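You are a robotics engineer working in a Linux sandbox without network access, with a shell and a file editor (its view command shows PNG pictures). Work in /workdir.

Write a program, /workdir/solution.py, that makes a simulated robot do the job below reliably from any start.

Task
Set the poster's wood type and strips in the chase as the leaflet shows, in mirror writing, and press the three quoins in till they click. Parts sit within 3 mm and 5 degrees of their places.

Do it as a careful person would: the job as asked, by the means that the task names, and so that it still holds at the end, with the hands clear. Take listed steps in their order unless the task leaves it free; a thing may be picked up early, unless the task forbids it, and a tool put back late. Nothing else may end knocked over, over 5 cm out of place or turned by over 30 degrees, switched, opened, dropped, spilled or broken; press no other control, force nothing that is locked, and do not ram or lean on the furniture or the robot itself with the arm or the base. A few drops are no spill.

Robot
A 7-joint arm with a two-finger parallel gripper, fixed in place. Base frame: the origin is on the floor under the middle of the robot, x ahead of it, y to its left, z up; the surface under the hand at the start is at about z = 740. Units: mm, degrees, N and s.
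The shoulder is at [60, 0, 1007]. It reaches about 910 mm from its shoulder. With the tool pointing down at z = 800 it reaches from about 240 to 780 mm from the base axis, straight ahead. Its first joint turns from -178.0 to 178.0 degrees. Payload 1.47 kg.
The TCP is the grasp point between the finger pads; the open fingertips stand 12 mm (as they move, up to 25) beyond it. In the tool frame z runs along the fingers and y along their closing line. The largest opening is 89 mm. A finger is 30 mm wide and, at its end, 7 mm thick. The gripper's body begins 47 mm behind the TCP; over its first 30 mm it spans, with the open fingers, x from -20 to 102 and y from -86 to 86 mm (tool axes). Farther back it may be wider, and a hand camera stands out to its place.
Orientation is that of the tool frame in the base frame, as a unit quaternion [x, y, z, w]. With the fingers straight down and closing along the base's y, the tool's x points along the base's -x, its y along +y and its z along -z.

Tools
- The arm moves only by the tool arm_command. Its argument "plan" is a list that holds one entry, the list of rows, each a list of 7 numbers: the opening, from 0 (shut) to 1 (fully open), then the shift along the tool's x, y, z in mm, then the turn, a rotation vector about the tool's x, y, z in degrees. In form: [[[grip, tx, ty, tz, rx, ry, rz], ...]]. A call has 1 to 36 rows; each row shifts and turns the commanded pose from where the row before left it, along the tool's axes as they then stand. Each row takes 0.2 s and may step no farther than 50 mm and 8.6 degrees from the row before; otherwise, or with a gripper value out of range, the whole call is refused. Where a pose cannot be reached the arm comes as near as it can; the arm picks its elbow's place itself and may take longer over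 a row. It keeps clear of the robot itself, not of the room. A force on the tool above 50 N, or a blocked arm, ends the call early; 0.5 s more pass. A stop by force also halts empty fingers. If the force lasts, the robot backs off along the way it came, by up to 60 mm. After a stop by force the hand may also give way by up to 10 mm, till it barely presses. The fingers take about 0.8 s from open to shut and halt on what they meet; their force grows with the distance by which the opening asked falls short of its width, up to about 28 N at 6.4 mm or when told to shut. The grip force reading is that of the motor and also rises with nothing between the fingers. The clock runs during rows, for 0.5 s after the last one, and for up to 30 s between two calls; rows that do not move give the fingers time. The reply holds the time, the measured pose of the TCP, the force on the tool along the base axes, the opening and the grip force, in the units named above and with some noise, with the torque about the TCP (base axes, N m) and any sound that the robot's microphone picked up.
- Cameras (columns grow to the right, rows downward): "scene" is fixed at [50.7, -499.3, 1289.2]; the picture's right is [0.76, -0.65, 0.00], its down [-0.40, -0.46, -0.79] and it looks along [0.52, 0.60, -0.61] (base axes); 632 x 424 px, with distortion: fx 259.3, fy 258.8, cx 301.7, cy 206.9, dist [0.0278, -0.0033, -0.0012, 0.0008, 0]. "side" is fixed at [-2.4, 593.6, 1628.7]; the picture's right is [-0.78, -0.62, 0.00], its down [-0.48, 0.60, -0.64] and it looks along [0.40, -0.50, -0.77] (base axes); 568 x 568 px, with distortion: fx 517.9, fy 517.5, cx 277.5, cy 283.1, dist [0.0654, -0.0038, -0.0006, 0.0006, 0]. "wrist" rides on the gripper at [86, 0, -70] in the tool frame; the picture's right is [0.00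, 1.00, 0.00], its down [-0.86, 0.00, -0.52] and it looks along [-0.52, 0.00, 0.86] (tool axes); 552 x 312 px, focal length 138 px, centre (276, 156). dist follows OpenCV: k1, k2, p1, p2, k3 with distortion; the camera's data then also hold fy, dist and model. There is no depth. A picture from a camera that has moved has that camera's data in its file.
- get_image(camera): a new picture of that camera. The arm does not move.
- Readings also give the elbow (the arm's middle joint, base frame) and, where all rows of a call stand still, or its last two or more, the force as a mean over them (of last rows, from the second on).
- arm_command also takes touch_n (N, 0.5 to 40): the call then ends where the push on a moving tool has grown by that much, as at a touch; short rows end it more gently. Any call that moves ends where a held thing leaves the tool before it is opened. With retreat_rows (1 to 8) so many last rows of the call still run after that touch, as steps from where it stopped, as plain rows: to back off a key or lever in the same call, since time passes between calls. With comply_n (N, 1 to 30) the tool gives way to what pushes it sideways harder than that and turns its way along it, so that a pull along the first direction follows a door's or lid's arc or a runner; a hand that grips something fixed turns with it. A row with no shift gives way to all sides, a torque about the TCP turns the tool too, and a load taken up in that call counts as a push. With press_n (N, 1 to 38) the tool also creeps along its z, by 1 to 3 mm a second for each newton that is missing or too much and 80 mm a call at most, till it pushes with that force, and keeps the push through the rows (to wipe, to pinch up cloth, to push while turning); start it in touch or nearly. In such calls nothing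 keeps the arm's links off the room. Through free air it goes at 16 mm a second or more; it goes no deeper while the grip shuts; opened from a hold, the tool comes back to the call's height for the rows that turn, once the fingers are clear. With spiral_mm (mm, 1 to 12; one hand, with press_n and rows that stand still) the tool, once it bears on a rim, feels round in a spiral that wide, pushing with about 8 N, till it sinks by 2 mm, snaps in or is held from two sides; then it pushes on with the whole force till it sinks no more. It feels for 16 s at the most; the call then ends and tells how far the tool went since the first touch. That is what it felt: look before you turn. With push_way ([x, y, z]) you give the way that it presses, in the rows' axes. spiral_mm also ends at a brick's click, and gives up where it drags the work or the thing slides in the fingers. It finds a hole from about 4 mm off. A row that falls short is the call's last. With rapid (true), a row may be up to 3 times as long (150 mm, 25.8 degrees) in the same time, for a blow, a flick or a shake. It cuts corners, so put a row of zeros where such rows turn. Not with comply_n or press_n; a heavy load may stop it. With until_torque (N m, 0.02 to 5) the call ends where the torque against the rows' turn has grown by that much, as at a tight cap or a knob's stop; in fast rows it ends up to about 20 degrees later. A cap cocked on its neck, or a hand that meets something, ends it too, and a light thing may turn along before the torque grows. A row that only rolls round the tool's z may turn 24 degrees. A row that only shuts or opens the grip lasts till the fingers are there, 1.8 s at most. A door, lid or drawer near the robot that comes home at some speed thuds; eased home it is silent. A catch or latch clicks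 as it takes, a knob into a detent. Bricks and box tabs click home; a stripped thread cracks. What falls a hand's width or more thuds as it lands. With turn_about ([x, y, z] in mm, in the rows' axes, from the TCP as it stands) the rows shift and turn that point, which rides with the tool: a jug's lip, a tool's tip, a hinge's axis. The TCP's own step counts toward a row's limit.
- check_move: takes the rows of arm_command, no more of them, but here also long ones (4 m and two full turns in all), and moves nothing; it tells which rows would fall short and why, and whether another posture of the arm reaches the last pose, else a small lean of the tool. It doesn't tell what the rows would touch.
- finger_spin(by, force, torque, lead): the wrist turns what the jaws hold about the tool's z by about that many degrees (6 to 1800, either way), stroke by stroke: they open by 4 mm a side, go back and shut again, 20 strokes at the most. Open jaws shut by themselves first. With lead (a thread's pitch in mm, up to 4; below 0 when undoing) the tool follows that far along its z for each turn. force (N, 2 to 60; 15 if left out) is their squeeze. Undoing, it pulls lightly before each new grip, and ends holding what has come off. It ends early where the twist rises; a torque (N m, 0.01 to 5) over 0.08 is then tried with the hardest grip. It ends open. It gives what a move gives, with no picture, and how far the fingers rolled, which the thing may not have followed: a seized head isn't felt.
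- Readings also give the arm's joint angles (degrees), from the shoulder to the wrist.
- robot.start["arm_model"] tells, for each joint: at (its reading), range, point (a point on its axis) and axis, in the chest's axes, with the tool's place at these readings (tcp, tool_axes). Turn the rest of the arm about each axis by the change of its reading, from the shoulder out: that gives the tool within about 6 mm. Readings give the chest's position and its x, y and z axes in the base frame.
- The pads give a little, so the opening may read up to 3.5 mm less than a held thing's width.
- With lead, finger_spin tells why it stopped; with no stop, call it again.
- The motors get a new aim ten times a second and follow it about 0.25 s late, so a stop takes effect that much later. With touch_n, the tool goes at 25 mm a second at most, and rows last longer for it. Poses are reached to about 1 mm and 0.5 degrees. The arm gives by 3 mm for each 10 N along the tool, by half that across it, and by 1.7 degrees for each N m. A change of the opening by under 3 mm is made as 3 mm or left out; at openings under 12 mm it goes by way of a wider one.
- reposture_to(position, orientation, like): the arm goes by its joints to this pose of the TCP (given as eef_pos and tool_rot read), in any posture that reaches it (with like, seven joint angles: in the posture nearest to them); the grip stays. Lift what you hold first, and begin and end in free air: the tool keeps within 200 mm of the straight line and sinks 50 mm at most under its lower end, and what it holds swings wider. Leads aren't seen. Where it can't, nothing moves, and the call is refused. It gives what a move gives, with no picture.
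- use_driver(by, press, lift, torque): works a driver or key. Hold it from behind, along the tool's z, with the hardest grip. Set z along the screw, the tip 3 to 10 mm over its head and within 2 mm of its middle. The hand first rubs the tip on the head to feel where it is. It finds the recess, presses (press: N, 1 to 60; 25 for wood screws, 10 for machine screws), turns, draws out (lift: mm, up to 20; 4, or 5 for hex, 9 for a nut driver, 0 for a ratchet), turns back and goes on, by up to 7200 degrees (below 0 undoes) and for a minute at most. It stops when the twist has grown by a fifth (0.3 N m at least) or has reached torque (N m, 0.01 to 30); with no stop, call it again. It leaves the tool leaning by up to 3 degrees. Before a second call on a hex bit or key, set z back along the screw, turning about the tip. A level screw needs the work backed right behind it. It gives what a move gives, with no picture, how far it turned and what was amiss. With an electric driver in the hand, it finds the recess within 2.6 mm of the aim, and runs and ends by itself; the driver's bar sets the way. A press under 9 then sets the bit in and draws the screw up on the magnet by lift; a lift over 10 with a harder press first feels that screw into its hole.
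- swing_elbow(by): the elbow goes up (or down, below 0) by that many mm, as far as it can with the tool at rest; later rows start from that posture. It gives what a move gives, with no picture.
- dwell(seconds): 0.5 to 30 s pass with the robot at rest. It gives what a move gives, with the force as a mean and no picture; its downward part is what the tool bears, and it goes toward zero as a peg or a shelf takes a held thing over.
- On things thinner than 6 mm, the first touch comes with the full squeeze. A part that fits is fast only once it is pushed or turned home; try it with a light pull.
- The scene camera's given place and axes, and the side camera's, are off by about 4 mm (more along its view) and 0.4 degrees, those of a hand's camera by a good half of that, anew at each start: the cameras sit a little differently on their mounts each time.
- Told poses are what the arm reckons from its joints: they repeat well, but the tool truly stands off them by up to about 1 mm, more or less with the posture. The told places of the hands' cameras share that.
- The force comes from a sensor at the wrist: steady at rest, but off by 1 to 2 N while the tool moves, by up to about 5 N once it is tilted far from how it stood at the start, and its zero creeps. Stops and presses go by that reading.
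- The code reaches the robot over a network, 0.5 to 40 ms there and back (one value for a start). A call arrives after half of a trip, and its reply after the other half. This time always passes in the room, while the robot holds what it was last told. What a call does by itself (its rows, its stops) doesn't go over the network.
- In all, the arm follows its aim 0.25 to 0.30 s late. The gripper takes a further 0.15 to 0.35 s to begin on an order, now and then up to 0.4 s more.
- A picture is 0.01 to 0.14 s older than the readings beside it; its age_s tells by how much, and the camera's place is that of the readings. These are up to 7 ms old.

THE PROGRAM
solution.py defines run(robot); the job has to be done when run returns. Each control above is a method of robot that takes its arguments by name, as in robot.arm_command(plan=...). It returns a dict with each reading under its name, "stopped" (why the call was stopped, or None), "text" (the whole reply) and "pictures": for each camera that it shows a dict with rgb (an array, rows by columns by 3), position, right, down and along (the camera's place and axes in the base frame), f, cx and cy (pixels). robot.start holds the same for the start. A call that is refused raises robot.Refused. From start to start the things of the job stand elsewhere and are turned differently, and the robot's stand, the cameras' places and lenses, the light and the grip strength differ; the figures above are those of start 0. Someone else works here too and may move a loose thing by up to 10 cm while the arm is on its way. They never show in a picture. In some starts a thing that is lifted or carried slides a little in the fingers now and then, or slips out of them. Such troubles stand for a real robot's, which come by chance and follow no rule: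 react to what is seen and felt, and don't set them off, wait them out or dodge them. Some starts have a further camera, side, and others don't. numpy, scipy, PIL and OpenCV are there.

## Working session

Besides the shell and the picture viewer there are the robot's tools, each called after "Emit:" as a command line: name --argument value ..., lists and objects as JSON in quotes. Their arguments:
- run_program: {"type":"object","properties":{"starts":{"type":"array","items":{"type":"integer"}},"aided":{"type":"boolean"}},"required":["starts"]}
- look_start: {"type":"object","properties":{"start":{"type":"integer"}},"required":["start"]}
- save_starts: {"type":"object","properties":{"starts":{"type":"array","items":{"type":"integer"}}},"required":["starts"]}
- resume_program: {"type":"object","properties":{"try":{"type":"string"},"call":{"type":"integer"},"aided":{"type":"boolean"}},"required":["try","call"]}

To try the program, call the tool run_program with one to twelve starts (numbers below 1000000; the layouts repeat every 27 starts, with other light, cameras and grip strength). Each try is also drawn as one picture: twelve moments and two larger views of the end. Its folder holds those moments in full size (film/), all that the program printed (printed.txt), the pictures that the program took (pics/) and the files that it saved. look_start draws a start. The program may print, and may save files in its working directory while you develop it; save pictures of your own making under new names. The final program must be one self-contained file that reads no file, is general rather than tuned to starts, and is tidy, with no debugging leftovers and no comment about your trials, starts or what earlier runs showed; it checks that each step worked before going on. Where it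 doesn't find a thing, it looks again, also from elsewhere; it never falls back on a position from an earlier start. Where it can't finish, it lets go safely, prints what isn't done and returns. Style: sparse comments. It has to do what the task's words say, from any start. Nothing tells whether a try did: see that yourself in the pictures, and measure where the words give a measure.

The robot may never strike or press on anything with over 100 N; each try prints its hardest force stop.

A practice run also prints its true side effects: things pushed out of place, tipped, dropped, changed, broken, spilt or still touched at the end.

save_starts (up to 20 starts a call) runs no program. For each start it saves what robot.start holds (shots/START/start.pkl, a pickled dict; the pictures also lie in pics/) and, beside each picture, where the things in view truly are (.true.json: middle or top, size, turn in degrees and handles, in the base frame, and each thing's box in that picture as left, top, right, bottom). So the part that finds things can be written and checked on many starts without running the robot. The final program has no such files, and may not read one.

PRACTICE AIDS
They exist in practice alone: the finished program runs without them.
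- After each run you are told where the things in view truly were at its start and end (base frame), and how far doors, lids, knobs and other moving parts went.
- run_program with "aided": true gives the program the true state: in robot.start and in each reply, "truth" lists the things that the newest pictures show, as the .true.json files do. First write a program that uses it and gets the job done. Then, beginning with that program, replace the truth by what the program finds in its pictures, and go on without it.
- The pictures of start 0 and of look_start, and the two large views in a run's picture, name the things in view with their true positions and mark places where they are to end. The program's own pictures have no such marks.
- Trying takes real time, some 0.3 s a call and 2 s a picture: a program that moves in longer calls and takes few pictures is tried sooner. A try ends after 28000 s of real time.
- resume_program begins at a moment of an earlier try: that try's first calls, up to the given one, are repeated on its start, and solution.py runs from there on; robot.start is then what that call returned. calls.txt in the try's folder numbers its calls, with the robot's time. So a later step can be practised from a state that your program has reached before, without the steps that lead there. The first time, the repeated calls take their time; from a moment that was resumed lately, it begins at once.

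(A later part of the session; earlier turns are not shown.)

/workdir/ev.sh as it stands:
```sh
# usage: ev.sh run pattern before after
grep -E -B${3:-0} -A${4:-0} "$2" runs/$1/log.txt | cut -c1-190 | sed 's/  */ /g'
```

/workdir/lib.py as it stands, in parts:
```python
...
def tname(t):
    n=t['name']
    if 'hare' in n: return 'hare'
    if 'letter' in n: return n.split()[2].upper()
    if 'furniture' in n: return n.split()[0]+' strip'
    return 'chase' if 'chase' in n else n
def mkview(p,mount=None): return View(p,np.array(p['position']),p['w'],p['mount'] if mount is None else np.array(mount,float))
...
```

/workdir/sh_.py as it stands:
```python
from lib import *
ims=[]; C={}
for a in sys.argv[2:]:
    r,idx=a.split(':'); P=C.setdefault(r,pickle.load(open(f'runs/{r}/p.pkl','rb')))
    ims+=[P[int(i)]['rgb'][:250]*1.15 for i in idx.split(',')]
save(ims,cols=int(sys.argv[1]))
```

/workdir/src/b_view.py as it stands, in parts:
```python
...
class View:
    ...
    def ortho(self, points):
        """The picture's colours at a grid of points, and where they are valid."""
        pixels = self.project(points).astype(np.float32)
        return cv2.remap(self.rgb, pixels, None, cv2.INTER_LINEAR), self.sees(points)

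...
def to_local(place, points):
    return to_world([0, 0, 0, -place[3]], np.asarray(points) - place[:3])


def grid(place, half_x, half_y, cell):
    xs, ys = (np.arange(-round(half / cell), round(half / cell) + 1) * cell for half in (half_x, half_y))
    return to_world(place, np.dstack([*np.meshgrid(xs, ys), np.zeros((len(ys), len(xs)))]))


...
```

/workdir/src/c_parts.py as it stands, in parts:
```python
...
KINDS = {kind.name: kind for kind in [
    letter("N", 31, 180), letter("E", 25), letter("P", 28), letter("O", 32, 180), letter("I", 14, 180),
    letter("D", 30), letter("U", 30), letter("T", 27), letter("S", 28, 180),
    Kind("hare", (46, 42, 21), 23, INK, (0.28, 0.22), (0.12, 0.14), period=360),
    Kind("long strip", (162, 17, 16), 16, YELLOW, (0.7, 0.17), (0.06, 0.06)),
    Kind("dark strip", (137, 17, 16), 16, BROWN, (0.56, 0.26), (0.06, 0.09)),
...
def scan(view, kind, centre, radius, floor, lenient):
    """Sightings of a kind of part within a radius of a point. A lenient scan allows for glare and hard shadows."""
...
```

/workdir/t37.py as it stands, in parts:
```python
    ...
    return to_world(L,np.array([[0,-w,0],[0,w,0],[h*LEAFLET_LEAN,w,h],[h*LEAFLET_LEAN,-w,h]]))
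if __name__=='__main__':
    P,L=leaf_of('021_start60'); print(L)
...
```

Emit:
run_program --starts '[1015,1020,1024,2000,2001,2002,2003,2004,2005,2006]' --aided true

```text
start 1015: the program ran to its end; ended at 1048 s after 685 calls; force stops 0; side effects: none; picture: runs/036_start1015/film.png
truly, at the start (base frame, mm): poster chase middle [543.0, 55.0, 750.0], turned -165.0 degrees; poster letter o block middle [716.0, 401.0, 752.0], turned 87.0 degrees; poster letter p block middle [468.0, 365.0, 756.0], turned -86.0 degrees; poster letter e block middle [389.0, 282.0, 756.0], turned 86.0 degrees; poster letter n block middle [369.0, 432.0, 756.0], turned -169.0 degrees; hare cut block middle [542.0, 440.0, 756.0], turned -93.0 degrees; poster letter s block middle [442.0, 518.0, 752.0], turned -73.0 degrees; poster letter t block middle [402.0, 361.0, 756.0], turned -167.0 degrees; poster letter u block middle [542.0, 365.0, 756.0], turned -93.0 degrees; poster letter d block middle [545.0, 272.0, 756.0], turned -178.0 degrees; poster letter i block middle [374.0, 505.0, 752.0], turned -82.0 degrees; poster letter o block middle [639.0, 425.0, 756.0], turned 40.0 degrees; long furniture strip middle [650.0, -229.0, 752.0], turned -89.0 degrees; long furniture strip middle [476.0, -230.0, 752.0], turned -89.0 degrees; dark furniture strip middle [602.0, -230.0, 752.0], turned -91.0 degrees; dark furniture strip middle [428.0, -230.0, 752.0], turned -91.0 degrees
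truly, at the end (base frame, mm): poster chase middle [543.0, 55.0, 750.0], turned -165.0 degrees; poster letter o block middle [614.0, 83.0, 757.0], turned -165.0 degrees; poster letter p block middle [530.0, 9.0, 757.0], turned -165.0 degrees; poster letter e block middle [556.0, 16.0, 757.0], turned -165.0 degrees; poster letter n block middle [583.0, 23.0, 757.0], turned -165.0 degrees; hare cut block middle [620.0, 33.0, 757.0], turned -165.0 degrees; poster letter s block middle [486.0, 50.0, 757.0], turned -165.0 degrees; poster letter t block middle [514.0, 57.0, 757.0], turned -165.0 degrees; poster letter u block middle [541.0, 64.0, 757.0], turned -165.0 degrees; poster letter d block middle [570.0, 72.0, 757.0], turned -165.0 degrees; poster letter i block middle [592.0, 77.0, 757.0], turned -165.0 degrees; poster letter o block middle [501.0, 2.0, 757.0], turned 15.0 degrees; long furniture strip middle [571.0, -10.0, 753.0], turned 15.0 degrees; long furniture strip middle [541.0, 105.0, 753.0], turned 15.0 degrees; dark furniture strip middle [643.0, 71.0, 753.0], turned -75.0 degrees; dark furniture strip middle [469.0, 25.0, 753.0], turned -75.0 degrees
The forme is set and the three quoins have clicked.
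15 u v yaw tilt z min [-0.5 -0.8  0.4  0.   0. ] max [ 1.2  0.4  0.4  0.   0. ]
done 20 clicks 3 cpu 85 {'SURVEY': 1, 'NUDGE': 6, 'LOST': 1, 'SEARCH': 1}

start 1020: the program ran to its end; ended at 629 s after 372 calls; force stops 0; side effects: none; picture: runs/036_start1020/film.png
truly, at the start (base frame, mm): poster chase middle [494.0, 172.0, 750.0], turned 68.0 degrees; poster letter o block middle [573.0, 554.0, 756.0], turned 111.0 degrees; poster letter p block middle [422.0, 490.0, 756.0], turned -176.0 degrees; poster letter e block middle [416.0, 358.0, 756.0], turned -102.0 degrees; poster letter n block middle [328.0, 536.0, 756.0], turned -144.0 degrees; hare cut block middle [492.0, 540.0, 756.0], turned -93.0 degrees; poster letter s block middle [362.0, 412.0, 756.0], turned 96.0 degrees; poster letter t block middle [344.0, 465.0, 756.0], turned 89.0 degrees; poster letter u block middle [492.0, 465.0, 756.0], turned -93.0 degrees; poster letter d block middle [492.0, 390.0, 756.0], turned -86.0 degrees; poster letter i block middle [424.0, 429.0, 756.0], turned -24.0 degrees; poster letter o block middle [680.0, 482.0, 752.0], turned 125.0 degrees; long furniture strip middle [719.0, -211.0, 748.0], turned -74.0 degrees; long furniture strip middle [427.0, -125.0, 752.0], turned -89.0 degrees; dark furniture strip middle [553.0, -125.0, 752.0], turned -91.0 degrees; dark furniture strip middle [379.0, -125.0, 752.0], turned -91.0 degrees
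truly, at the end (base frame, mm): poster chase middle [494.0, 172.0, 750.0], turned 68.0 degrees; poster letter o block middle [573.0, 554.0, 756.0], turned 111.0 degrees; poster letter p block middle [422.0, 490.0, 756.0], turned -176.0 degrees; poster letter e block middle [416.0, 358.0, 756.0], turned -102.0 degrees; poster letter n block middle [328.0, 536.0, 756.0], turned -144.0 degrees; hare cut block middle [492.0, 540.0, 756.0], turned -93.0 degrees; poster letter s block middle [362.0, 412.0, 756.0], turned 96.0 degrees; poster letter t block middle [344.0, 465.0, 756.0], turned 89.0 degrees; poster letter u block middle [492.0, 465.0, 756.0], turned -93.0 degrees; poster letter d block middle [492.0, 390.0, 756.0], turned -86.0 degrees; poster letter i block middle [424.0, 429.0, 756.0], turned -24.0 degrees; poster letter o block middle [680.0, 482.0, 752.0], turned 125.0 degrees; long furniture strip middle [719.0, -211.0, 748.0], turned -74.0 degrees; long furniture strip middle [427.0, -125.0, 752.0], turned -89.0 degrees; dark furniture strip middle [449.0, 85.0, 753.0], turned -22.0 degrees; dark furniture strip middle [379.0, -125.0, 752.0], turned -91.0 degrees
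stopped: the dark strip could not be set; not set: dark strip; not set: long strip; not set: hare; not set: N; not set: E; not set: P; not set: O; not set: reglet; not set: O; not set: I; not set: D; not set: U; not set: T; not set: S; not set: rule; not set: long strip; not set: dark strip; not set: short quoin; not set: short quoin; not set: long quoin; not clicked in: short quoin; not clicked in: short quoin; not clicked in: long quoin
done 0 clicks 0 cpu 224 {'SHORT': 1, 'HALTED': 1, 'POSTURE': 4, 'STOP': 1, 'SLIP': 1, 'LOST': 16, 'SEARCH': 16, 'MISSED': 15, 'SURVEY': 5, 'FAIL': 1}

start 1024: the program ran to its end; ended at 1102 s after 636 calls; force stops 0; side effects: none; picture: runs/036_start1024/film.png
truly, at the start (base frame, mm): poster chase middle [418.0, 400.0, 750.0], turned -45.0 degrees; poster letter o block middle [243.0, 691.0, 756.0], turned -41.0 degrees; poster letter p block middle [164.0, 553.0, 756.0], turned -45.0 degrees; poster letter e block middle [205.0, 519.0, 756.0], turned 29.0 degrees; poster letter n block middle [42.0, 581.0, 756.0], turned 111.0 degrees; hare cut block middle [168.0, 676.0, 756.0], turned -60.0 degrees; poster letter s block middle [115.0, 610.0, 756.0], turned -47.0 degrees; poster letter t block middle [91.0, 492.0, 756.0], turned -8.0 degrees; poster letter u block middle [237.0, 614.0, 756.0], turned -153.0 degrees; poster letter d block middle [273.0, 558.0, 756.0], turned 153.0 degrees; poster letter i block middle [171.0, 464.0, 756.0], turned 40.0 degrees; poster letter o block middle [334.0, 746.0, 752.0], turned 132.0 degrees; long furniture strip middle [726.0, 266.0, 752.0], turned -44.0 degrees; long furniture strip middle [603.0, 143.0, 752.0], turned -44.0 degrees; dark furniture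 strip middle [692.0, 232.0, 752.0], turned -46.0 degrees; dark furniture strip middle [569.0, 109.0, 752.0], turned -46.0 degrees
truly, at the end (base frame, mm): poster chase middle [418.0, 400.0, 750.0], turned -45.0 degrees; poster letter o block middle [485.0, 391.0, 757.0], turned 135.0 degrees; poster letter p block middle [464.0, 412.0, 757.0], turned -45.0 degrees; poster letter e block middle [445.0, 431.0, 757.0], turned -45.0 degrees; poster letter n block middle [425.0, 450.0, 757.0], turned 135.0 degrees; hare cut block middle [398.0, 478.0, 757.0], turned -45.0 degrees; poster letter s block middle [115.0, 610.0, 756.0], turned -47.0 degrees; poster letter t block middle [84.0, 521.0, 756.0], turned -8.0 degrees; poster letter u block middle [237.0, 614.0, 756.0], turned -153.0 degrees; poster letter d block middle [273.0, 558.0, 756.0], turned 153.0 degrees; poster letter i block middle [171.0, 464.0, 756.0], turned 40.0 degrees; poster letter o block middle [358.0, 445.0, 757.0], turned 135.0 degrees; long furniture strip middle [726.0, 266.0, 752.0], turned -44.0 degrees; long furniture strip middle [461.0, 456.0, 753.0], turned 135.0 degrees; dark furniture strip middle [354.0, 478.0, 753.0], turned 45.0 degrees; dark furniture strip middle [569.0, 109.0, 752.0], turned -46.0 degrees
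stopped: the I could not be set; not set: I; not set: D; not set: U; not set: T; not set: S; not set: rule; not set: long strip; not set: dark strip; not set: short quoin; not set: short quoin; not set: long quoin; not clicked in: short quoin; not clicked in: short quoin; not clicked in: long quoin
8 u v yaw tilt z min [-0.3 -1.2 -0.3  0.   0. ] max [ 1.9  0.4 -0.3  0.   0. ]
done 9 clicks 0 cpu 272 {'NUDGE': 2, 'RIVAL': 8, 'SURVEY': 10, 'TOUCHED': 7, 'LOST': 8, 'SEARCH': 8, 'POSTURE': 6, 'FAIL': 1}

start 2000: the program ran to its end; ended at 1061 s after 679 calls; force stops 0; side effects: none; picture: runs/036_start2000/film.png
truly, at the start (base frame, mm): poster chase middle [567.0, 123.0, 750.0], turned 70.0 degrees; poster letter o block middle [761.0, 380.0, 752.0], turned -167.0 degrees; poster letter p block middle [468.0, 415.0, 756.0], turned -86.0 degrees; poster letter e block middle [468.0, 340.0, 756.0], turned 89.0 degrees; poster letter n block middle [394.0, 490.0, 756.0], turned -94.0 degrees; hare cut block middle [534.0, 497.0, 756.0], turned -36.0 degrees; poster letter s block middle [468.0, 490.0, 756.0], turned -88.0 degrees; poster letter t block middle [393.0, 389.0, 756.0], turned 26.0 degrees; poster letter u block middle [542.0, 415.0, 756.0], turned -93.0 degrees; poster letter d block middle [555.0, 328.0, 756.0], turned -119.0 degrees; poster letter i block middle [394.0, 340.0, 756.0], turned -91.0 degrees; poster letter o block middle [620.0, 440.0, 756.0], turned -91.0 degrees; long furniture strip middle [729.0, -256.0, 748.0], turned -68.0 degrees; long furniture strip middle [458.0, -185.0, 752.0], turned -88.0 degrees; dark furniture strip middle [584.0, -183.0, 752.0], turned -90.0 degrees; dark furniture strip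 middle [410.0, -186.0, 752.0], turned -90.0 degrees
truly, at the end (base frame, mm): poster chase middle [567.0, 123.0, 750.0], turned 70.0 degrees; poster letter o block middle [550.0, 49.0, 757.0], turned 70.0 degrees; poster letter p block middle [537.0, 160.0, 757.0], turned 70.0 degrees; poster letter e block middle [528.0, 135.0, 757.0], turned 70.0 degrees; poster letter n block middle [518.0, 108.0, 757.0], turned -110.0 degrees; hare cut block middle [505.0, 72.0, 757.0], turned 70.0 degrees; poster letter s block middle [595.0, 172.0, 757.0], turned -110.0 degrees; poster letter t block middle [585.0, 146.0, 757.0], turned 70.0 degrees; poster letter u block middle [576.0, 119.0, 757.0], turned 70.0 degrees; poster letter d block middle [565.0, 91.0, 757.0], turned 70.0 degrees; poster letter i block middle [558.0, 70.0, 757.0], turned -110.0 degrees; poster letter o block middle [547.0, 188.0, 757.0], turned -110.0 degrees; long furniture strip middle [610.0, 96.0, 753.0], turned 70.0 degrees; long furniture strip middle [498.0, 137.0, 753.0], turned 70.0 degrees; dark furniture strip middle [585.0, 202.0, 753.0], turned -20.0 degrees; dark furniture strip middle [524.0, 32.0, 753.0], turned -20.0 degrees
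The forme is set and the three quoins have clicked.
15 u v yaw tilt z min [-0.6 -1.1  0.   0.   0. ] max [ 1.7  0.1  0.   0.   0. ]
done 20 clicks 3 cpu 91 {'POSTURE': 2, 'SURVEY': 1, 'NUDGE': 3, 'NEIGHBOUR': 1}

start 2001: the program ran to its end; ended at 1060 s after 684 calls; force stops 0; side effects: none; picture: runs/036_start2001/film.png
truly, at the start (base frame, mm): poster chase middle [512.0, 69.0, 750.0], turned 101.0 degrees; poster letter o block middle [673.0, 341.0, 752.0], turned 32.0 degrees; poster letter p block middle [402.0, 371.0, 756.0], turned -87.0 degrees; poster letter e block middle [400.0, 296.0, 756.0], turned 88.0 degrees; poster letter n block middle [312.0, 421.0, 756.0], turned -177.0 degrees; hare cut block middle [428.0, 444.0, 756.0], turned 169.0 degrees; poster letter s block middle [366.0, 434.0, 756.0], turned 158.0 degrees; poster letter t block middle [328.0, 372.0, 756.0], turned 88.0 degrees; poster letter u block middle [476.0, 369.0, 756.0], turned -94.0 degrees; poster letter d block middle [499.0, 291.0, 756.0], turned 50.0 degrees; poster letter i block middle [306.0, 305.0, 756.0], turned 136.0 degrees; poster letter o block middle [752.0, 325.0, 752.0], turned 134.0 degrees; long furniture strip middle [601.0, -225.0, 752.0], turned -89.0 degrees; long furniture strip middle [427.0, -225.0, 752.0], turned -89.0 degrees; dark furniture strip middle [553.0, -225.0, 752.0], turned -91.0 degrees; dark furniture strip middle [379.0, -225.0, 752.0], turned -91.0 degrees
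truly, at the end (base frame, mm): poster chase middle [466.0, 65.0, 750.0], turned 101.0 degrees; poster letter o block middle [416.0, 111.0, 757.0], turned 101.0 degrees; poster letter p block middle [422.0, 81.0, 757.0], turned 101.0 degrees; poster letter e block middle [427.0, 55.0, 757.0], turned 101.0 degrees; poster letter n block middle [432.0, 27.0, 757.0], turned 101.0 degrees; hare cut block middle [439.0, -10.0, 757.0], turned 101.0 degrees; poster letter s block middle [465.0, 121.0, 757.0], turned -79.0 degrees; poster letter t block middle [470.0, 94.0, 757.0], turned 101.0 degrees; poster letter u block middle [475.0, 66.0, 757.0], turned 101.0 degrees; poster letter d block middle [481.0, 37.0, 757.0], turned 101.0 degrees; poster letter i block middle [485.0, 15.0, 757.0], turned -79.0 degrees; poster letter o block middle [489.0, -8.0, 757.0], turned 101.0 degrees; long furniture strip middle [517.0, 64.0, 753.0], turned -79.0 degrees; long furniture strip middle [399.0, 41.0, 753.0], turned -79.0 degrees; dark furniture strip middle [476.0, -36.0, 753.0], turned 11.0 degrees; dark furniture strip middle [442.0, 141.0, 753.0], turned 11.0 degrees
The forme is set and the three quoins have clicked.
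15 u v yaw tilt z min [-0.8 -1.6  0.3  0.   0. ] max [ 0.5  0.1  0.3  0.   0. ]
done 20 clicks 3 cpu 57 {'POSTURE': 3, 'RECALIBRATE': 1, 'NUDGE': 4, 'SHIFTED': 1}

start 2002: the program ran to its end; ended at 990 s after 642 calls; force stops 0; side effects: none; picture: runs/036_start2002/film.png
truly, at the start (base frame, mm): poster chase middle [370.0, 408.0, 750.0], turned -35.0 degrees; poster letter o block middle [217.0, 738.0, 756.0], turned -18.0 degrees; poster letter p block middle [143.0, 594.0, 756.0], turned -40.0 degrees; poster letter e block middle [203.0, 528.0, 756.0], turned 1.0 degrees; poster letter n block middle [58.0, 577.0, 756.0], turned -142.0 degrees; hare cut block middle [114.0, 704.0, 756.0], turned 26.0 degrees; poster letter s block middle [64.0, 639.0, 756.0], turned 57.0 degrees; poster letter t block middle [4.0, 601.0, 756.0], turned -57.0 degrees; poster letter u block middle [194.0, 648.0, 756.0], turned -46.0 degrees; poster letter d block middle [235.0, 624.0, 756.0], turned 131.0 degrees; poster letter i block middle [121.0, 464.0, 756.0], turned 51.0 degrees; poster letter o block middle [310.0, 640.0, 756.0], turned -176.0 degrees; long furniture strip middle [802.0, 368.0, 748.0], turned 115.0 degrees; long furniture strip middle [566.0, 159.0, 752.0], turned -48.0 degrees; dark furniture strip middle [661.0, 241.0, 752.0], turned -50.0 degrees; dark furniture strip middle [530.0, 127.0, 752.0], turned -50.0 degrees
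truly, at the end (base frame, mm): poster chase middle [370.0, 408.0, 750.0], turned -35.0 degrees; poster letter o block middle [303.0, 444.0, 757.0], turned -35.0 degrees; poster letter p block middle [413.0, 428.0, 757.0], turned -35.0 degrees; poster letter e block middle [391.0, 443.0, 757.0], turned -35.0 degrees; poster letter n block middle [368.0, 459.0, 757.0], turned -35.0 degrees; hare cut block middle [337.0, 481.0, 757.0], turned -35.0 degrees; poster letter s block middle [411.0, 369.0, 757.0], turned -35.0 degrees; poster letter t block middle [388.0, 385.0, 757.0], turned -35.0 degrees; poster letter u block middle [365.0, 401.0, 757.0], turned -35.0 degrees; poster letter d block middle [340.0, 418.0, 757.0], turned -35.0 degrees; poster letter i block middle [322.0, 431.0, 757.0], turned 145.0 degrees; poster letter o block middle [438.0, 410.0, 757.0], turned 145.0 degrees; long furniture strip middle [334.0, 374.0, 753.0], turned -35.0 degrees; long furniture strip middle [402.0, 472.0, 753.0], turned -35.0 degrees; dark furniture strip middle [293.0, 473.0, 753.0], turned 55.0 degrees; dark furniture strip middle [441.0, 371.0, 753.0], turned 55.0 degrees
The forme is set and the three quoins have clicked.
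15 u v yaw tilt z min [-0.4 -0.9 -0.3  0.   0. ] max [ 0.7  0.6 -0.3  0.   0. ]
done 20 clicks 3 cpu 48 {'POSTURE': 1, 'NUDGE': 2, 'DRAWN': 1}

start 2003: the program ran to its end; ended at 1040 s after 655 calls; force stops 0; side effects: none; picture: runs/036_start2003/film.png
truly, at the start (base frame, mm): poster chase middle [542.0, 70.0, 750.0], turned -168.0 degrees; poster letter o block middle [627.0, 302.0, 756.0], turned -15.0 degrees; poster letter p block middle [516.0, 421.0, 756.0], turned -69.0 degrees; poster letter e block middle [489.0, 272.0, 756.0], turned 84.0 degrees; poster letter n block middle [382.0, 418.0, 756.0], turned 167.0 degrees; hare cut block middle [621.0, 455.0, 756.0], turned 122.0 degrees; poster letter s block middle [481.0, 476.0, 756.0], turned 97.0 degrees; poster letter t block middle [387.0, 356.0, 756.0], turned 28.0 degrees; poster letter u block middle [446.0, 425.0, 756.0], turned -118.0 degrees; poster letter d block middle [546.0, 292.0, 756.0], turned -90.0 degrees; poster letter i block middle [389.0, 296.0, 756.0], turned -132.0 degrees; poster letter o block middle [801.0, 298.0, 752.0], turned 37.0 degrees; long furniture strip middle [651.0, -225.0, 752.0], turned -89.0 degrees; long furniture strip middle [476.0, -244.0, 752.0], turned -89.0 degrees; dark furniture strip middle [603.0, -225.0, 752.0], turned -91.0 degrees; dark furniture strip middle [429.0, -225.0, 752.0], turned -91.0 degrees
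truly, at the end (base frame, mm): poster chase middle [542.0, 70.0, 750.0], turned -168.0 degrees; poster letter o block middle [496.0, 19.0, 757.0], turned 12.0 degrees; poster letter p block middle [526.0, 25.0, 757.0], turned -168.0 degrees; poster letter e block middle [552.0, 31.0, 757.0], turned -168.0 degrees; poster letter n block middle [580.0, 36.0, 757.0], turned 12.0 degrees; hare cut block middle [617.0, 44.0, 757.0], turned -168.0 degrees; poster letter s block middle [484.0, 68.0, 757.0], turned 12.0 degrees; poster letter t block middle [512.0, 74.0, 757.0], turned -168.0 degrees; poster letter u block middle [540.0, 79.0, 757.0], turned -168.0 degrees; poster letter d block middle [569.0, 85.0, 757.0], turned -168.0 degrees; poster letter i block middle [591.0, 90.0, 757.0], turned -168.0 degrees; poster letter o block middle [614.0, 95.0, 757.0], turned -168.0 degrees; long furniture strip middle [542.0, 121.0, 753.0], turned 11.0 degrees; long furniture strip middle [566.0, 3.0, 753.0], turned 12.0 degrees; dark furniture strip middle [642.0, 81.0, 753.0], turned -78.0 degrees; dark furniture strip middle [466.0, 44.0, 753.0], turned -78.0 degrees
The forme is set and the three quoins have clicked.
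15 u v yaw tilt z min [-0.3 -1.5 -0.4  0.   0. ] max [ 2.1  0.1  0.6  0.   0. ]
done 20 clicks 3 cpu 49 {'POSTURE': 4, 'NUDGE': 4}

start 2004: the program ran to its end; ended at 1043 s after 669 calls; force stops 1, the hardest at 50 N; side effects: none; picture: runs/036_start2004/film.png
truly, at the start (base frame, mm): poster chase middle [551.0, 113.0, 750.0], turned 164.0 degrees; poster letter o block middle [822.0, 394.0, 752.0], turned 28.0 degrees; poster letter p block middle [569.0, 407.0, 756.0], turned -1.0 degrees; poster letter e block middle [494.0, 367.0, 756.0], turned 115.0 degrees; poster letter n block middle [406.0, 563.0, 752.0], turned -87.0 degrees; hare cut block middle [606.0, 512.0, 756.0], turned 100.0 degrees; poster letter s block middle [506.0, 475.0, 756.0], turned 145.0 degrees; poster letter t block middle [419.0, 397.0, 756.0], turned 158.0 degrees; poster letter u block middle [617.0, 417.0, 756.0], turned 91.0 degrees; poster letter d block middle [421.0, 332.0, 756.0], turned 166.0 degrees; poster letter i block middle [438.0, 460.0, 756.0], turned 77.0 degrees; poster letter o block middle [655.0, 326.0, 756.0], turned -19.0 degrees; long furniture strip middle [860.0, -203.0, 748.0], turned -65.0 degrees; long furniture strip middle [508.0, -215.0, 752.0], turned -98.0 degrees; dark furniture strip middle [633.0, -183.0, 752.0], turned -91.0 degrees; dark furniture strip middle [459.0, -184.0, 752.0], turned -91.0 degrees
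truly, at the end (base frame, mm): poster chase middle [551.0, 113.0, 750.0], turned 164.0 degrees; poster letter o block middle [626.0, 102.0, 757.0], turned -16.0 degrees; poster letter p block middle [516.0, 81.0, 757.0], turned 164.0 degrees; poster letter e block middle [542.0, 74.0, 757.0], turned 164.0 degrees; poster letter n block middle [569.0, 66.0, 757.0], turned 164.0 degrees; hare cut block middle [606.0, 55.0, 757.0], turned 164.0 degrees; poster letter s block middle [499.0, 138.0, 757.0], turned 164.0 degrees; poster letter t block middle [526.0, 130.0, 757.0], turned 164.0 degrees; poster letter u block middle [553.0, 122.0, 757.0], turned 164.0 degrees; poster letter d block middle [582.0, 114.0, 757.0], turned 164.0 degrees; poster letter i block middle [604.0, 108.0, 757.0], turned -16.0 degrees; poster letter o block middle [487.0, 89.0, 757.0], turned -16.0 degrees; long furniture strip middle [574.0, 158.0, 753.0], turned 164.0 degrees; long furniture strip middle [541.0, 43.0, 753.0], turned -16.0 degrees; dark furniture strip middle [472.0, 126.0, 753.0], turned 74.0 degrees; dark furniture strip middle [645.0, 77.0, 753.0], turned 74.0 degrees
The forme is set and the three quoins have clicked.
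15 u v yaw tilt z min [-0.1 -1.8  0.1  0.   0. ] max [ 1.7 -0.1  0.1  0.   0. ]
done 20 clicks 3 cpu 50 {'STOP': 1, 'POSTURE': 2, 'NUDGE': 4}

start 2005: the program ran to its end; ended at 1209 s after 801 calls; force stops 0; side effects: none; picture: runs/036_start2005/film.png
truly, at the start (base frame, mm): poster chase middle [544.0, 15.0, 750.0], turned -167.0 degrees; poster letter o block middle [636.0, 362.0, 756.0], turned 121.0 degrees; poster letter p block middle [478.0, 326.0, 756.0], turned -87.0 degrees; poster letter e block middle [488.0, 255.0, 756.0], turned 12.0 degrees; poster letter n block middle [387.0, 410.0, 756.0], turned 42.0 degrees; hare cut block middle [553.0, 400.0, 756.0], turned -93.0 degrees; poster letter s block middle [452.0, 414.0, 756.0], turned -106.0 degrees; poster letter t block middle [384.0, 337.0, 756.0], turned -9.0 degrees; poster letter u block middle [552.0, 325.0, 756.0], turned -93.0 degrees; poster letter d block middle [556.0, 271.0, 756.0], turned -85.0 degrees; poster letter i block middle [384.0, 256.0, 756.0], turned -77.0 degrees; poster letter o block middle [644.0, 253.0, 756.0], turned -167.0 degrees; long furniture strip middle [651.0, -275.0, 752.0], turned -89.0 degrees; long furniture strip middle [477.0, -275.0, 752.0], turned -89.0 degrees; dark furniture strip middle [603.0, -275.0, 752.0], turned -91.0 degrees; dark furniture strip middle [429.0, -275.0, 752.0], turned -91.0 degrees
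truly, at the end (base frame, mm): poster chase middle [544.0, 15.0, 750.0], turned -167.0 degrees; poster letter o block middle [500.0, -37.0, 757.0], turned 13.0 degrees; poster letter p block middle [529.0, -30.0, 757.0], turned -167.0 degrees; poster letter e block middle [555.0, -24.0, 757.0], turned -167.0 degrees; poster letter n block middle [583.0, -18.0, 757.0], turned 13.0 degrees; hare cut block middle [620.0, -9.0, 757.0], turned -167.0 degrees; poster letter s block middle [487.0, 11.0, 757.0], turned -167.0 degrees; poster letter t block middle [514.0, 18.0, 757.0], turned -167.0 degrees; poster letter u block middle [542.0, 24.0, 757.0], turned -167.0 degrees; poster letter d block middle [571.0, 31.0, 757.0], turned -167.0 degrees; poster letter i block middle [593.0, 36.0, 757.0], turned -167.0 degrees; poster letter o block middle [615.0, 41.0, 757.0], turned -167.0 degrees; long furniture strip middle [543.0, 65.0, 753.0], turned 13.0 degrees; long furniture strip middle [570.0, -51.0, 753.0], turned 13.0 degrees; dark furniture strip middle [644.0, 28.0, 753.0], turned -77.0 degrees; dark furniture strip middle [469.0, -13.0, 753.0], turned -77.0 degrees
The forme is set and the three quoins have clicked.
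15 u v yaw tilt z min [-0.1 -0.7 -0.2  0.   0. ] max [ 1.2  0.1 -0.2  0.   0. ]
done 20 clicks 3 cpu 120 {'NUDGE': 6, 'RECHASE': 4, 'RIVAL': 4, 'POSTURE': 3, 'SURVEY': 5, 'LOST': 3, 'SEARCH': 3}

start 2006: the program ran to its end; ended at 50 s after 21 calls; force stops 0; side effects: none; picture: runs/036_start2006/film.png
truly, at the start (base frame, mm): poster chase middle [479.0, 89.0, 750.0], turned -92.0 degrees; poster letter o block middle [582.0, 264.0, 756.0], turned 176.0 degrees; poster letter p block middle [582.0, 463.0, 756.0], turned -137.0 degrees; poster letter e block middle [390.0, 321.0, 756.0], turned -87.0 degrees; poster letter n block middle [320.0, 438.0, 756.0], turned -166.0 degrees; hare cut block middle [492.0, 440.0, 756.0], turned -93.0 degrees; poster letter s block middle [418.0, 440.0, 756.0], turned -88.0 degrees; poster letter t block middle [388.0, 373.0, 756.0], turned 44.0 degrees; poster letter u block middle [492.0, 365.0, 756.0], turned -93.0 degrees; poster letter d block middle [513.0, 305.0, 756.0], turned 145.0 degrees; poster letter i block middle [317.0, 277.0, 756.0], turned -96.0 degrees; poster letter o block middle [719.0, 367.0, 752.0], turned 86.0 degrees; long furniture strip middle [602.0, -242.0, 752.0], turned -89.0 degrees; long furniture strip middle [428.0, -242.0, 752.0], turned -89.0 degrees; dark furniture strip middle [554.0, -242.0, 752.0], turned -91.0 degrees; dark furniture strip middle [380.0, -242.0, 752.0], turned -91.0 degrees
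truly, at the end (base frame, mm): poster chase middle [479.0, 89.0, 750.0], turned -92.0 degrees; poster letter o block middle [582.0, 264.0, 756.0], turned 176.0 degrees; poster letter p block middle [582.0, 463.0, 756.0], turned -137.0 degrees; poster letter e block middle [390.0, 321.0, 756.0], turned -87.0 degrees; poster letter n block middle [320.0, 438.0, 756.0], turned -166.0 degrees; hare cut block middle [492.0, 440.0, 756.0], turned -93.0 degrees; poster letter s block middle [418.0, 440.0, 756.0], turned -88.0 degrees; poster letter t block middle [388.0, 373.0, 756.0], turned 44.0 degrees; poster letter u block middle [492.0, 365.0, 756.0], turned -93.0 degrees; poster letter d block middle [513.0, 305.0, 756.0], turned 145.0 degrees; poster letter i block middle [317.0, 277.0, 756.0], turned -96.0 degrees; poster letter o block middle [719.0, 367.0, 752.0], turned 86.0 degrees; long furniture strip middle [602.0, -242.0, 752.0], turned -89.0 degrees; long furniture strip middle [428.0, -242.0, 752.0], turned -89.0 degrees; dark furniture strip middle [554.0, -242.0, 752.0], turned -91.0 degrees; dark furniture strip middle [380.0, -242.0, 752.0], turned -91.0 degrees
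stopped: the chase was not found; not set: dark strip; not set: long strip; not set: hare; not set: N; not set: E; not set: P; not set: O; not set: reglet; not set: O; not set: I; not set: D; not set: U; not set: T; not set: S; not set: rule; not set: long strip; not set: dark strip; not set: short quoin; not set: short quoin; not set: long quoin; not clicked in: short quoin; not clicked in: short quoin; not clicked in: long quoin
CRASH TypeError("'NoneType' object is not subscriptable")
done 0 clicks 0 cpu 15 {'POSTURE': 1, 'FAIL': 1, 'JOBS': 1}
```

```bash
cd /workdir; head -42 runs/036_start1020/log.txt | cut -c1-170 | sed 's/  */ /g'; echo; sh ev.sh 036_start2004 STOP 4 3; echo; grep -E 'floor|moved|RECAL|chase \[' runs/036_start2001/log.txt | cut -c1-150; python sh_.py 3 036_start2006:0,1,2,3,4,5,6,7,8
```

```text
[3|15] floor [ 744.6 744.7]
[8|25] moved [ 0.1 0.1 0. 0. ]
[8|25] chase [ 494.3 171.8 760.7 67.7] [-1.1 1.5 0.5 -0.2 -0.1 -0.1] 0.86 offset [ 0.9 1.3 -0.8]
[8|25] leaflet [666.3 173.6 739.7 -0.4]
[12|34] SHORT [ -0.2 -235.7 6.9 -51.7 -7.2 0. ] time_s: 76.4
eef_pos: [300.2, -89.5, 898.4]
tool_rot: [0.975, -0.175, 0.135, 0.024]
wrist_force: [-0.2, -0.6, -0.4]
ft_torque: [0.08, -0.03, 0.04]
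gripper_width: 88.7
grasp_force: 0.1
joint angles: [-66.4, -78.6, 47.1, 171.4, 56.7, 72.5, -41.9]
elbow: [-17.1, 271.9, 1100.1]
out of reach, approached as far as the arm can: row 1 (row 1: the arm would meet the robot's body; short by 7.0 mm and 2.0 degrees)
joints allow a turn about the tool's z of: [0.0, 0.0]
chest position: [-0.1, -0.2, 1006.9]
chest axes: [[1.0, 0.0, 0.0], [0.0, 1.0, 0.0], [0.0, 0.0, 1.0]]
[12|34] HALTED None [300. -89.3 898.7 -19.9 15.8 -0. ] [ 300.4 146.2 891.5 31.3 23. 0. ]
[12|37] POSTURE [-116.4, -42.1, 81.8, 121.7, 44.5, 72.0, -33.5] [-25.2, -1.3, 4.2, 125.0, 0.7, 56.3, -1.0] [-0.8 -2.1 -1. 0. 0. 0.4]
[17|47] survey 9 missing []
[17|47] dark strip [ 553.7 -125.5 743.7 89.3]
[19|51] seen dark strip [ 553.2 -125.6 743.7 88.8] 0.94 0.99 [-0.4 -0.1 0. -0.5]
[19|54] grip 180 0.00 (0, 0) 10 13.50 w 17.30 [-0.3 -0.4 0.3 -0.1 0.2 -0.2]
[20|57] hand [ 1. -0.1] 0.10 1.00 16.70
[20|59] stage 0.00 16.70
[20|66] feel [-0.4 -0.9 0.3 1.2] 2
[20|68] STOP stopped in row 17: the held thing left the tool; the commanded pose is now the measured one 0.00
[20|68] SLIP 0.00 [448. 80.8 790.4 -22.3 0. 0. ]
[20|68] LOST dark strip
[21|71] SEARCH 1 [(array([ 379.2, -124.6, 743.7, 89.3]), np.float64(0.96)), (array([ 447.2, 82.8, 743.7, 157.7]), np.float64(0.88))]
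[21|71] dark strip [ 447.2 82.8 743.7 157.7]
[23|75] z dark strip 12.00 5 0.81
[23|75] seen dark strip [ 447.7 83.8 756.6 157.9] 0.91 0.81 [ 0.5 1. 13. 0.2]
[23|75] seen long strip [ 460.3 79.5 744.7 157.8] 0.63 0.82 [13.1 -3.3 1. 0.1]
[23|78] grip 180 0.00 (0, 0) 10 9.00 w 0.00 [-0.3 -0.1 0.7 -0.2 0.2 -0.1]
[23|78] MISSED
[23|80] LOST dark strip
[24|83] SEARCH 1 [(array([ 379.2, -124.6, 743.7, 89.3]), np.float64(0.96)), (array([ 447.7, 83.8, 743.7, 157.7]), np.float64(0.88))]
[24|83] dark strip [ 447.7 83.8 743.7 157.7]
[26|87] z dark strip 11.60 5 0.82
[26|87] seen dark strip [ 447.8 83.8 756.3 157.8] 0.91 0.82 [ 0.1 -0. 12.6 0.2]
[26|87] seen long strip [ 460.2 79.5 744.7 157.8] 0.63 0.83 [12.5 -4.3 1. 0.1]

[3|12] STOP stopped in row 16: the force on the tool passed its limit at 50 N (the readings are from after the stop); the commanded pose is now the measured one 17.70
[3|15] floor [ 745.3 745.1]
[8|25] moved [ 0.6 -0.2 0. 0. ]
[8|25] chase [ 551. 113. 761.2 163.9] [-0.4 0.3 -6.4 -0. 0.1 -0. ] 0.65 offset [ 1.2 -0.5 -0.6]

[3|17] floor [ 743.6  743.7]
[8|27] moved [-45.9  -4.    0.   -0. ]
[8|27]   RECALIBRATE
[11|42] floor [ 744.1  744. ]
[16|52] moved [ 0.  -0.1  0.   0. ]
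[16|52] chase [ 464.8   64.6  760.   100.6] [ 0.6  0.1  3.2 -0.1  0.1  0. ] 0.79 offset [ 0.9  0.1 -0.6]
```

View /workdir/v/a.png

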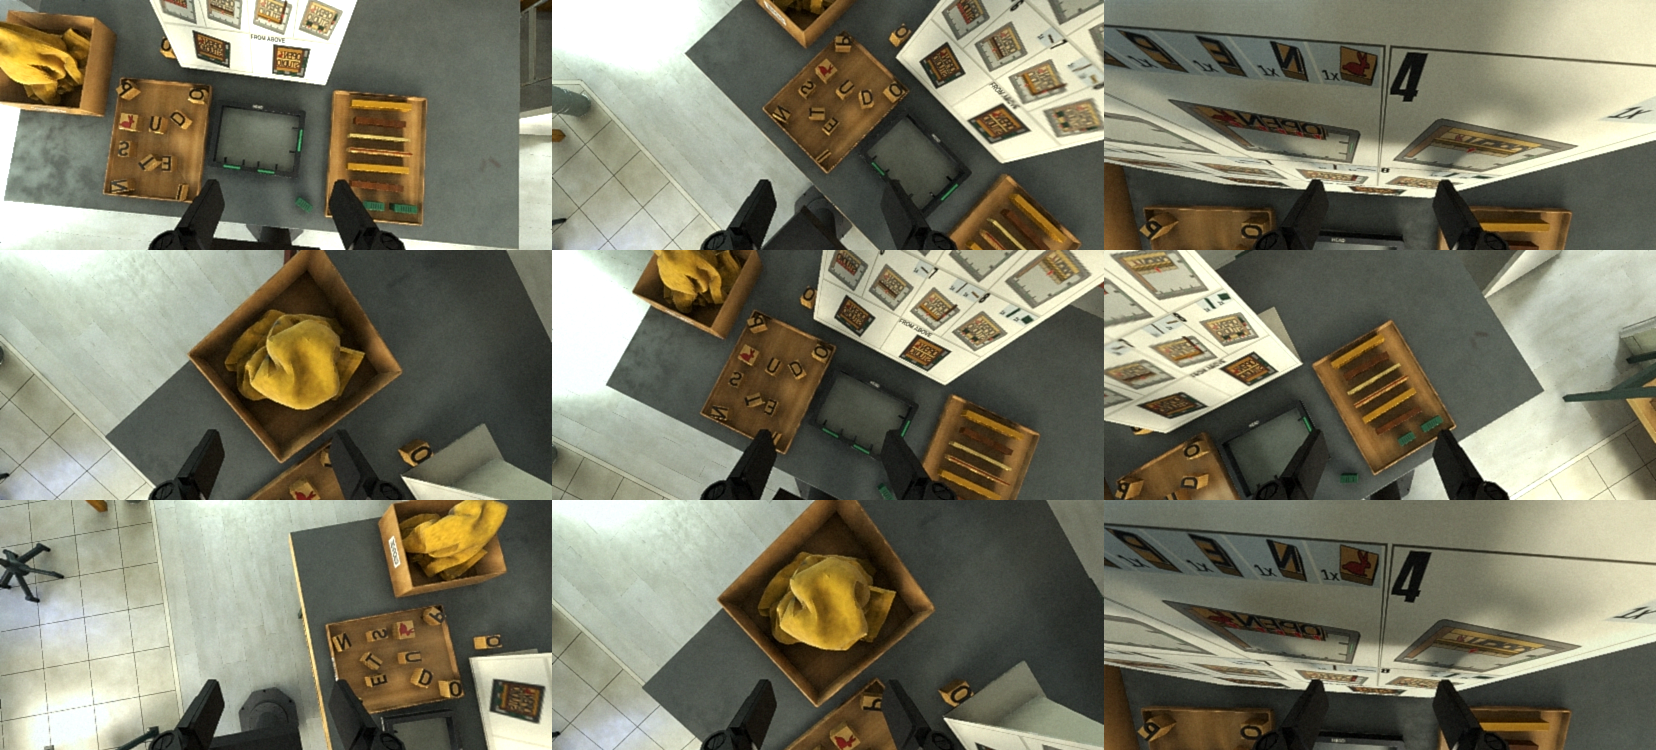

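```bash
cd /workdir && awk '/\] I /{f=1} f' runs/036_start1024/log.txt | cut -c1-200 | sed 's/  */ /g; s/np.float64//g; s/array//g' | head -50; head -8 runs/036_start1024/log.txt | cut -c1-200; grep -E "RIVAL|SURVEY|survey|LOST" -B1 runs/036_start2005/log.txt | cut -c1-130 | sed 's/  */ /g' | head -40
```

```text
[57|314] I [ 482. 202.9 744.1 135. ]
[59|318] seen I [ 475.7 200.5 740.1 134.8] 0.82 0.50 [-6.3 -2.4 -4. -0.2]
[59|318] seen short quoin [ 464.5 210.6 740.1 47.1] 0.90 1.00 [-17.5 7.6 -4. -87.9]
[59|318] seen long quoin [ 469.4 215.8 740.1 47. ] 0.65 0.67 [-12.6 12.9 -4. -88. ]
[59|318] RIVAL short quoin
[68|336] SURVEY 9 missing []
[68|336] I [ 480.9 201.9 744.1 135. ]
[70|340] z I -15.90 0 0.76
[70|340] seen I [ 467.8 194.6 740.1 134.3] 0.87 0.59 [-13.1 -7.2 -4. -0.7]
[70|340] rest [ 357.7 232.5 744.1 45. ] 0.04
[70|342] TOUCHED 0 -2.80 (20, -8) 10 6.50 [ 0. -0. 3. -0. -0. 0.]
[70|343] LOST I
[72|348] SEARCH 2 [(([ 475.2, 202. , 744.1, 135. ]), (0.89))]
[72|348] I [ 475.2 202. 744.1 135. ]
[74|352] seen I [ 483.9 209. 740.1 134.9] 0.88 0.34 [ 8.7 7. -4. -0.1]
[74|352] seen short quoin [ 464.7 210.6 740.1 46.7] 0.93 1.00 [-10.5 8.5 -4. -88.3]
[74|352] seen long quoin [ 459.9 205.4 740.1 46.8] 0.76 0.67 [-15.3 3.3 -4. -88.2]
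[74|352] RIVAL short quoin
[80|366] POSTURE [1.1, -11.6, 82.1, 124.7, 13.5, 57.4, -10.6] [80.1, -1.4, 6.0, 125.2, 0.1, 55.8, -0.1] [ 0.2 1.3 -0.7 0. 0.5 0. ]
[83|372] SURVEY 9 missing []
[83|372] I [ 478.8 199.7 744.1 135. ]
[85|376] seen I [ 483.5 208.9 740.1 135.4] 0.88 0.33 [ 4.7 9.2 -4. 0.4]
[85|376] seen short quoin [ 464.6 210.7 740.1 47. ] 0.91 1.00 [-14.2 10.9 -4. -88. ]
[85|376] seen long quoin [ 459.7 205.4 740.1 47.1] 0.71 0.67 [-19.1 5.7 -4. -87.9]
[85|376] RIVAL short quoin
[94|394] SURVEY 9 missing []
[94|394] I [ 478.8 199.7 744.1 135. ]
[96|398] z I -2.80 0 0.30
[96|398] seen I [ 483.6 209.9 740.1 134.7] 0.86 0.32 [ 4.8 10.1 -4. -0.3]
[96|398] seen short quoin [ 464.4 210.9 740.1 46.6] 0.91 0.96 [-14.4 11.1 -4. -88.4]
[96|398] seen long quoin [ 459.4 205.6 740.1 46.7] 0.70 0.67 [-19.4 5.8 -4. -88.3]
[96|398] RIVAL short quoin
[105|416] SURVEY 9 missing []
[105|416] I [ 479.8 200.8 744.1 135. ]
[107|420] z I -15.20 0 0.76
[107|420] seen I [ 467.5 194.6 740.1 134.2] 0.88 0.65 [-12.4 -6.2 -4. -0.8]
[107|420] rest [ 369.7 220.5 744.1 45. ] 0.03
[107|422] TOUCHED 0 -2.80 (20, -8) 10 6.50 [-0. 0. 2.8 -0. 0. 0. ]
[107|423] LOST I
[109|428] SEARCH 2 [(([ 474.9, 202. , 744.1, 135. ]), (0.88))]
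[109|428] I [ 474.9 202. 744.1 135. ]
[111|432] seen I [ 483.5 208.8 740.1 134.9] 0.89 0.33 [ 8.6 6.8 -4. -0.1]
[111|432] seen short quoin [ 464.7 210.4 740.1 46.8] 0.94 1.00 [-10.2 8.4 -4. -88.2]
[111|432] seen long quoin [ 459.8 205.2 740.1 47. ] 0.76 0.67 [-15.1 3.2 -4. -88. ]
[111|432] RIVAL short quoin
[117|446] POSTURE [6.4, -7.4, 77.9, 124.9, 8.6, 56.9, -6.5] [72.2, -1.5, 13.8, 125.1, 0.2, 56.4, -0.3] [ 0.7 -1.1 -1. 0.1 0. -0.2]
[120|452] SURVEY 9 missing []
[120|452] I [ 480.9 201.9 744.1 135. ]
[122|456] z I -12.60 0 0.76
[122|456] seen I [ 467.8 194.7 740.1 134. ] 0.88 0.69 [-13. -7.2 -4. -1. ]
[3|15] floor [ 745.2  745. ]
[8|25] moved [-0.2  0.1  0.  -0. ]
[8|25] chase [ 417.8  400.5  761.1  315.3] [ 0.5 -0.1  1.6  0.  -0.  -0. ] 0.66 offset [-1.  -0.9 -0.8]
[8|25] leaflet [ 564.6  524.8  740.1   49.2]
[17|43] survey 9 missing [] short quoin:0.76
[17|43] dark strip [ 691.4  233.7  744.1  134. ]
[19|47]   seen dark strip [ 691.8  231.6  744.1  134. ] 0.95 0.97 [ 0.4 -2.1  0.   0. ]
[19|50]   grip 180 0.00 (0, 0) 10 13.50 w 16.80 [ 0.3 -1.1 -0.5 -0.2  0.  -0.1]
[8|25] leaflet [712.3 -1.2 739.4 -2.3]
[17|43] survey 9 missing [] short quoin:0.74
--
[65|321] seen long quoin [ 401.9 -133.1 739.4 0.2] 0.71 0.54 [ -1.5 17. -4. -89.8]
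[65|321] RIVAL short quoin
[71|335] POSTURE [129.4, -12.0, -83.4, 124.3, -13.8, 58.1, 10.5] [44.9, -1.1, -2.0, 124.6, 0.2, 56.9, -0.2] [-0.7 0.8 0.4 0.1
[74|341] SURVEY 9 missing []
[74|341] I [ 402.8 -150. 743.4 90. ]
[76|345] LOST I
--
[77|348] I [ 528.8 -138. 743.4 90. ]
[79|352] LOST I
--
[80|355] I [ 578.3 -138. 743.4 90. ]
[82|359] LOST I
[83|362] SEARCH 1 [(array([ 627.8, -138. , 743.4, 90. ]), np.float64(0.69))]
[96|388] SURVEY 13 missing [] I:0.79
--
[98|394] seen long quoin [ 362. -329.6 743.4 96.5] 0.80 0.76 [ 14.4 1.7 0. 96.5]
[98|394] RIVAL short quoin
[105|410] POSTURE [117.5, -10.3, -81.3, 124.7, -12.0, 57.5, 9.2] [37.0, -1.4, -3.4, 125.0, -0.2, 56.3, 0.1] [ 0.1 -0.1 0.4 0. 
[107|414] SURVEY 9 missing []
--
[145|666] seen long quoin [ 410.3 -133.4 747.8 -0.2] 0.75 0.78 [10.4 -0.3 8.4 -0.6]
[145|666] RIVAL long quoin
--
[149|683] set short quoin [ 1.3 0.6 0.4] 1.00
[158|701] SURVEY 9 missing [] short quoin:0.75
--
[160|705] seen long quoin [ 410.2 -133. 746.5 0.2] 0.74 0.77 [10.2 -8. 3.1 0.2]
[160|705] RIVAL long quoin
[169|723] SURVEY 9 missing [] short quoin:0.74
```

```bash
cd /workdir && python sh_.py 3 036_start1024:57,58,69,9,10,15 036_start2005:63,64,75
```

```text
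(no output)
```

View /workdir/v/a.png

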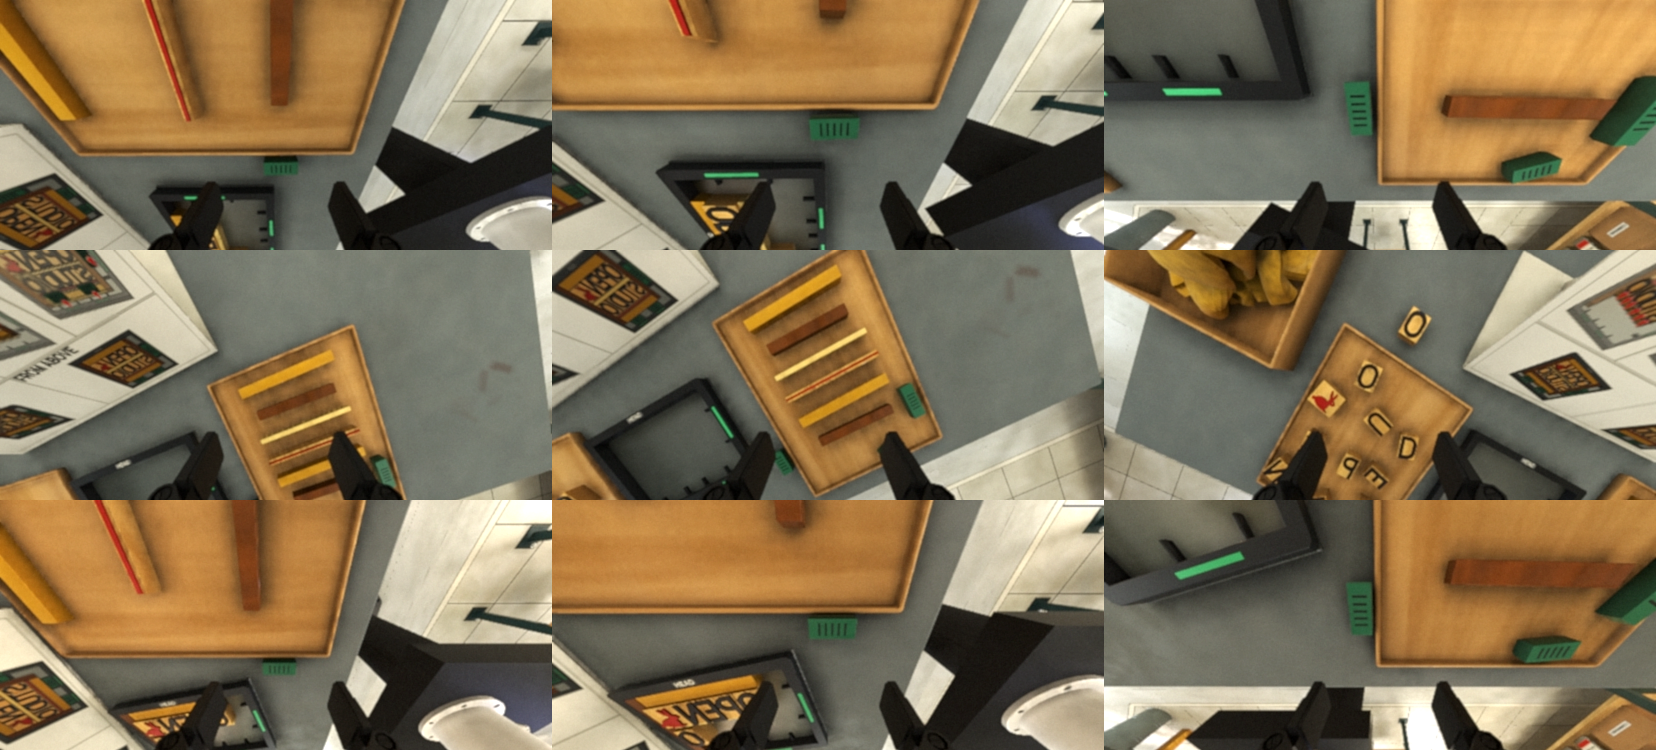

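```bash
cd /workdir && nproc && cat > t54.py <<'E'
from lib import *
from multiprocessing import Pool
K=KINDS['I']
def patch(v,pl):
    c,ok=v.ortho(grid(pl+[0,0,23,0],14,30,1.0)); return c
def job(d):
    P=pickle.load(open(d+'/p.pkl','rb')); out=[]; T=None
    for p in P:
        t=[t for t in (p.get('truth') or []) if 'letter i ' in t['name']]
        if t: T=t[0]; break
    if T is None: return out
    for i,p in enumerate(P[:60]):
        if p['chase'] is None or i<7 or 'held' in p: continue
        v=mkview(p); far=p['position'][2]>960
        if not far and i%2: continue
        t=[t for t in (p.get('truth') or []) if 'letter i ' in t['name']]; T=t[0] if t else T
        tr=[(tname(t),np.array(t['centre'][:2])) for t in p.get('truth') or []]
        ax=v.axes[:,2]; c=v.position+ax*(744-v.position[2])/ax[2]
        for s in scan(v,K,c[:2],250 if far else 110,744,True):
            d0=np.hypot(*(s.place[:2]-T['centre'][:2])); real=d0<6
            other=any(n!='I' and n!='chase' and 'strip' not in n and np.hypot(*(s.place[:2]-c2))<22 for n,c2 in tr)
            inch=np.all(np.abs(to_local(p['chase'],s.place[:3])[:2])<(125,95))
            if not inch and not other and (real or d0>25): out.append(dict(run=d,i=i,far=far,real=real,score=s.score,place=s.place,patch=patch(v,s.place)))
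    return out
if __name__=='__main__':
    ds=[d for d in sorted(glob.glob('runs/0[23][12468]_*')) if glob.glob(d+'/p.pkl') and not d.startswith('runs/032') and not d.startswith('runs/034')]
    with Pool(4) as pool: R=sum(pool.map(job,ds),[])
    pickle.dump(R,open('I.pkl','wb')); print(len(ds),len(R),sum(r['real'] for r in R))
E
time OMP_NUM_THREADS=1 python t54.py
```

```text
2
53 1461 258
real	0m38.389s
user	1m9.991s
sys	0m2.930s
```

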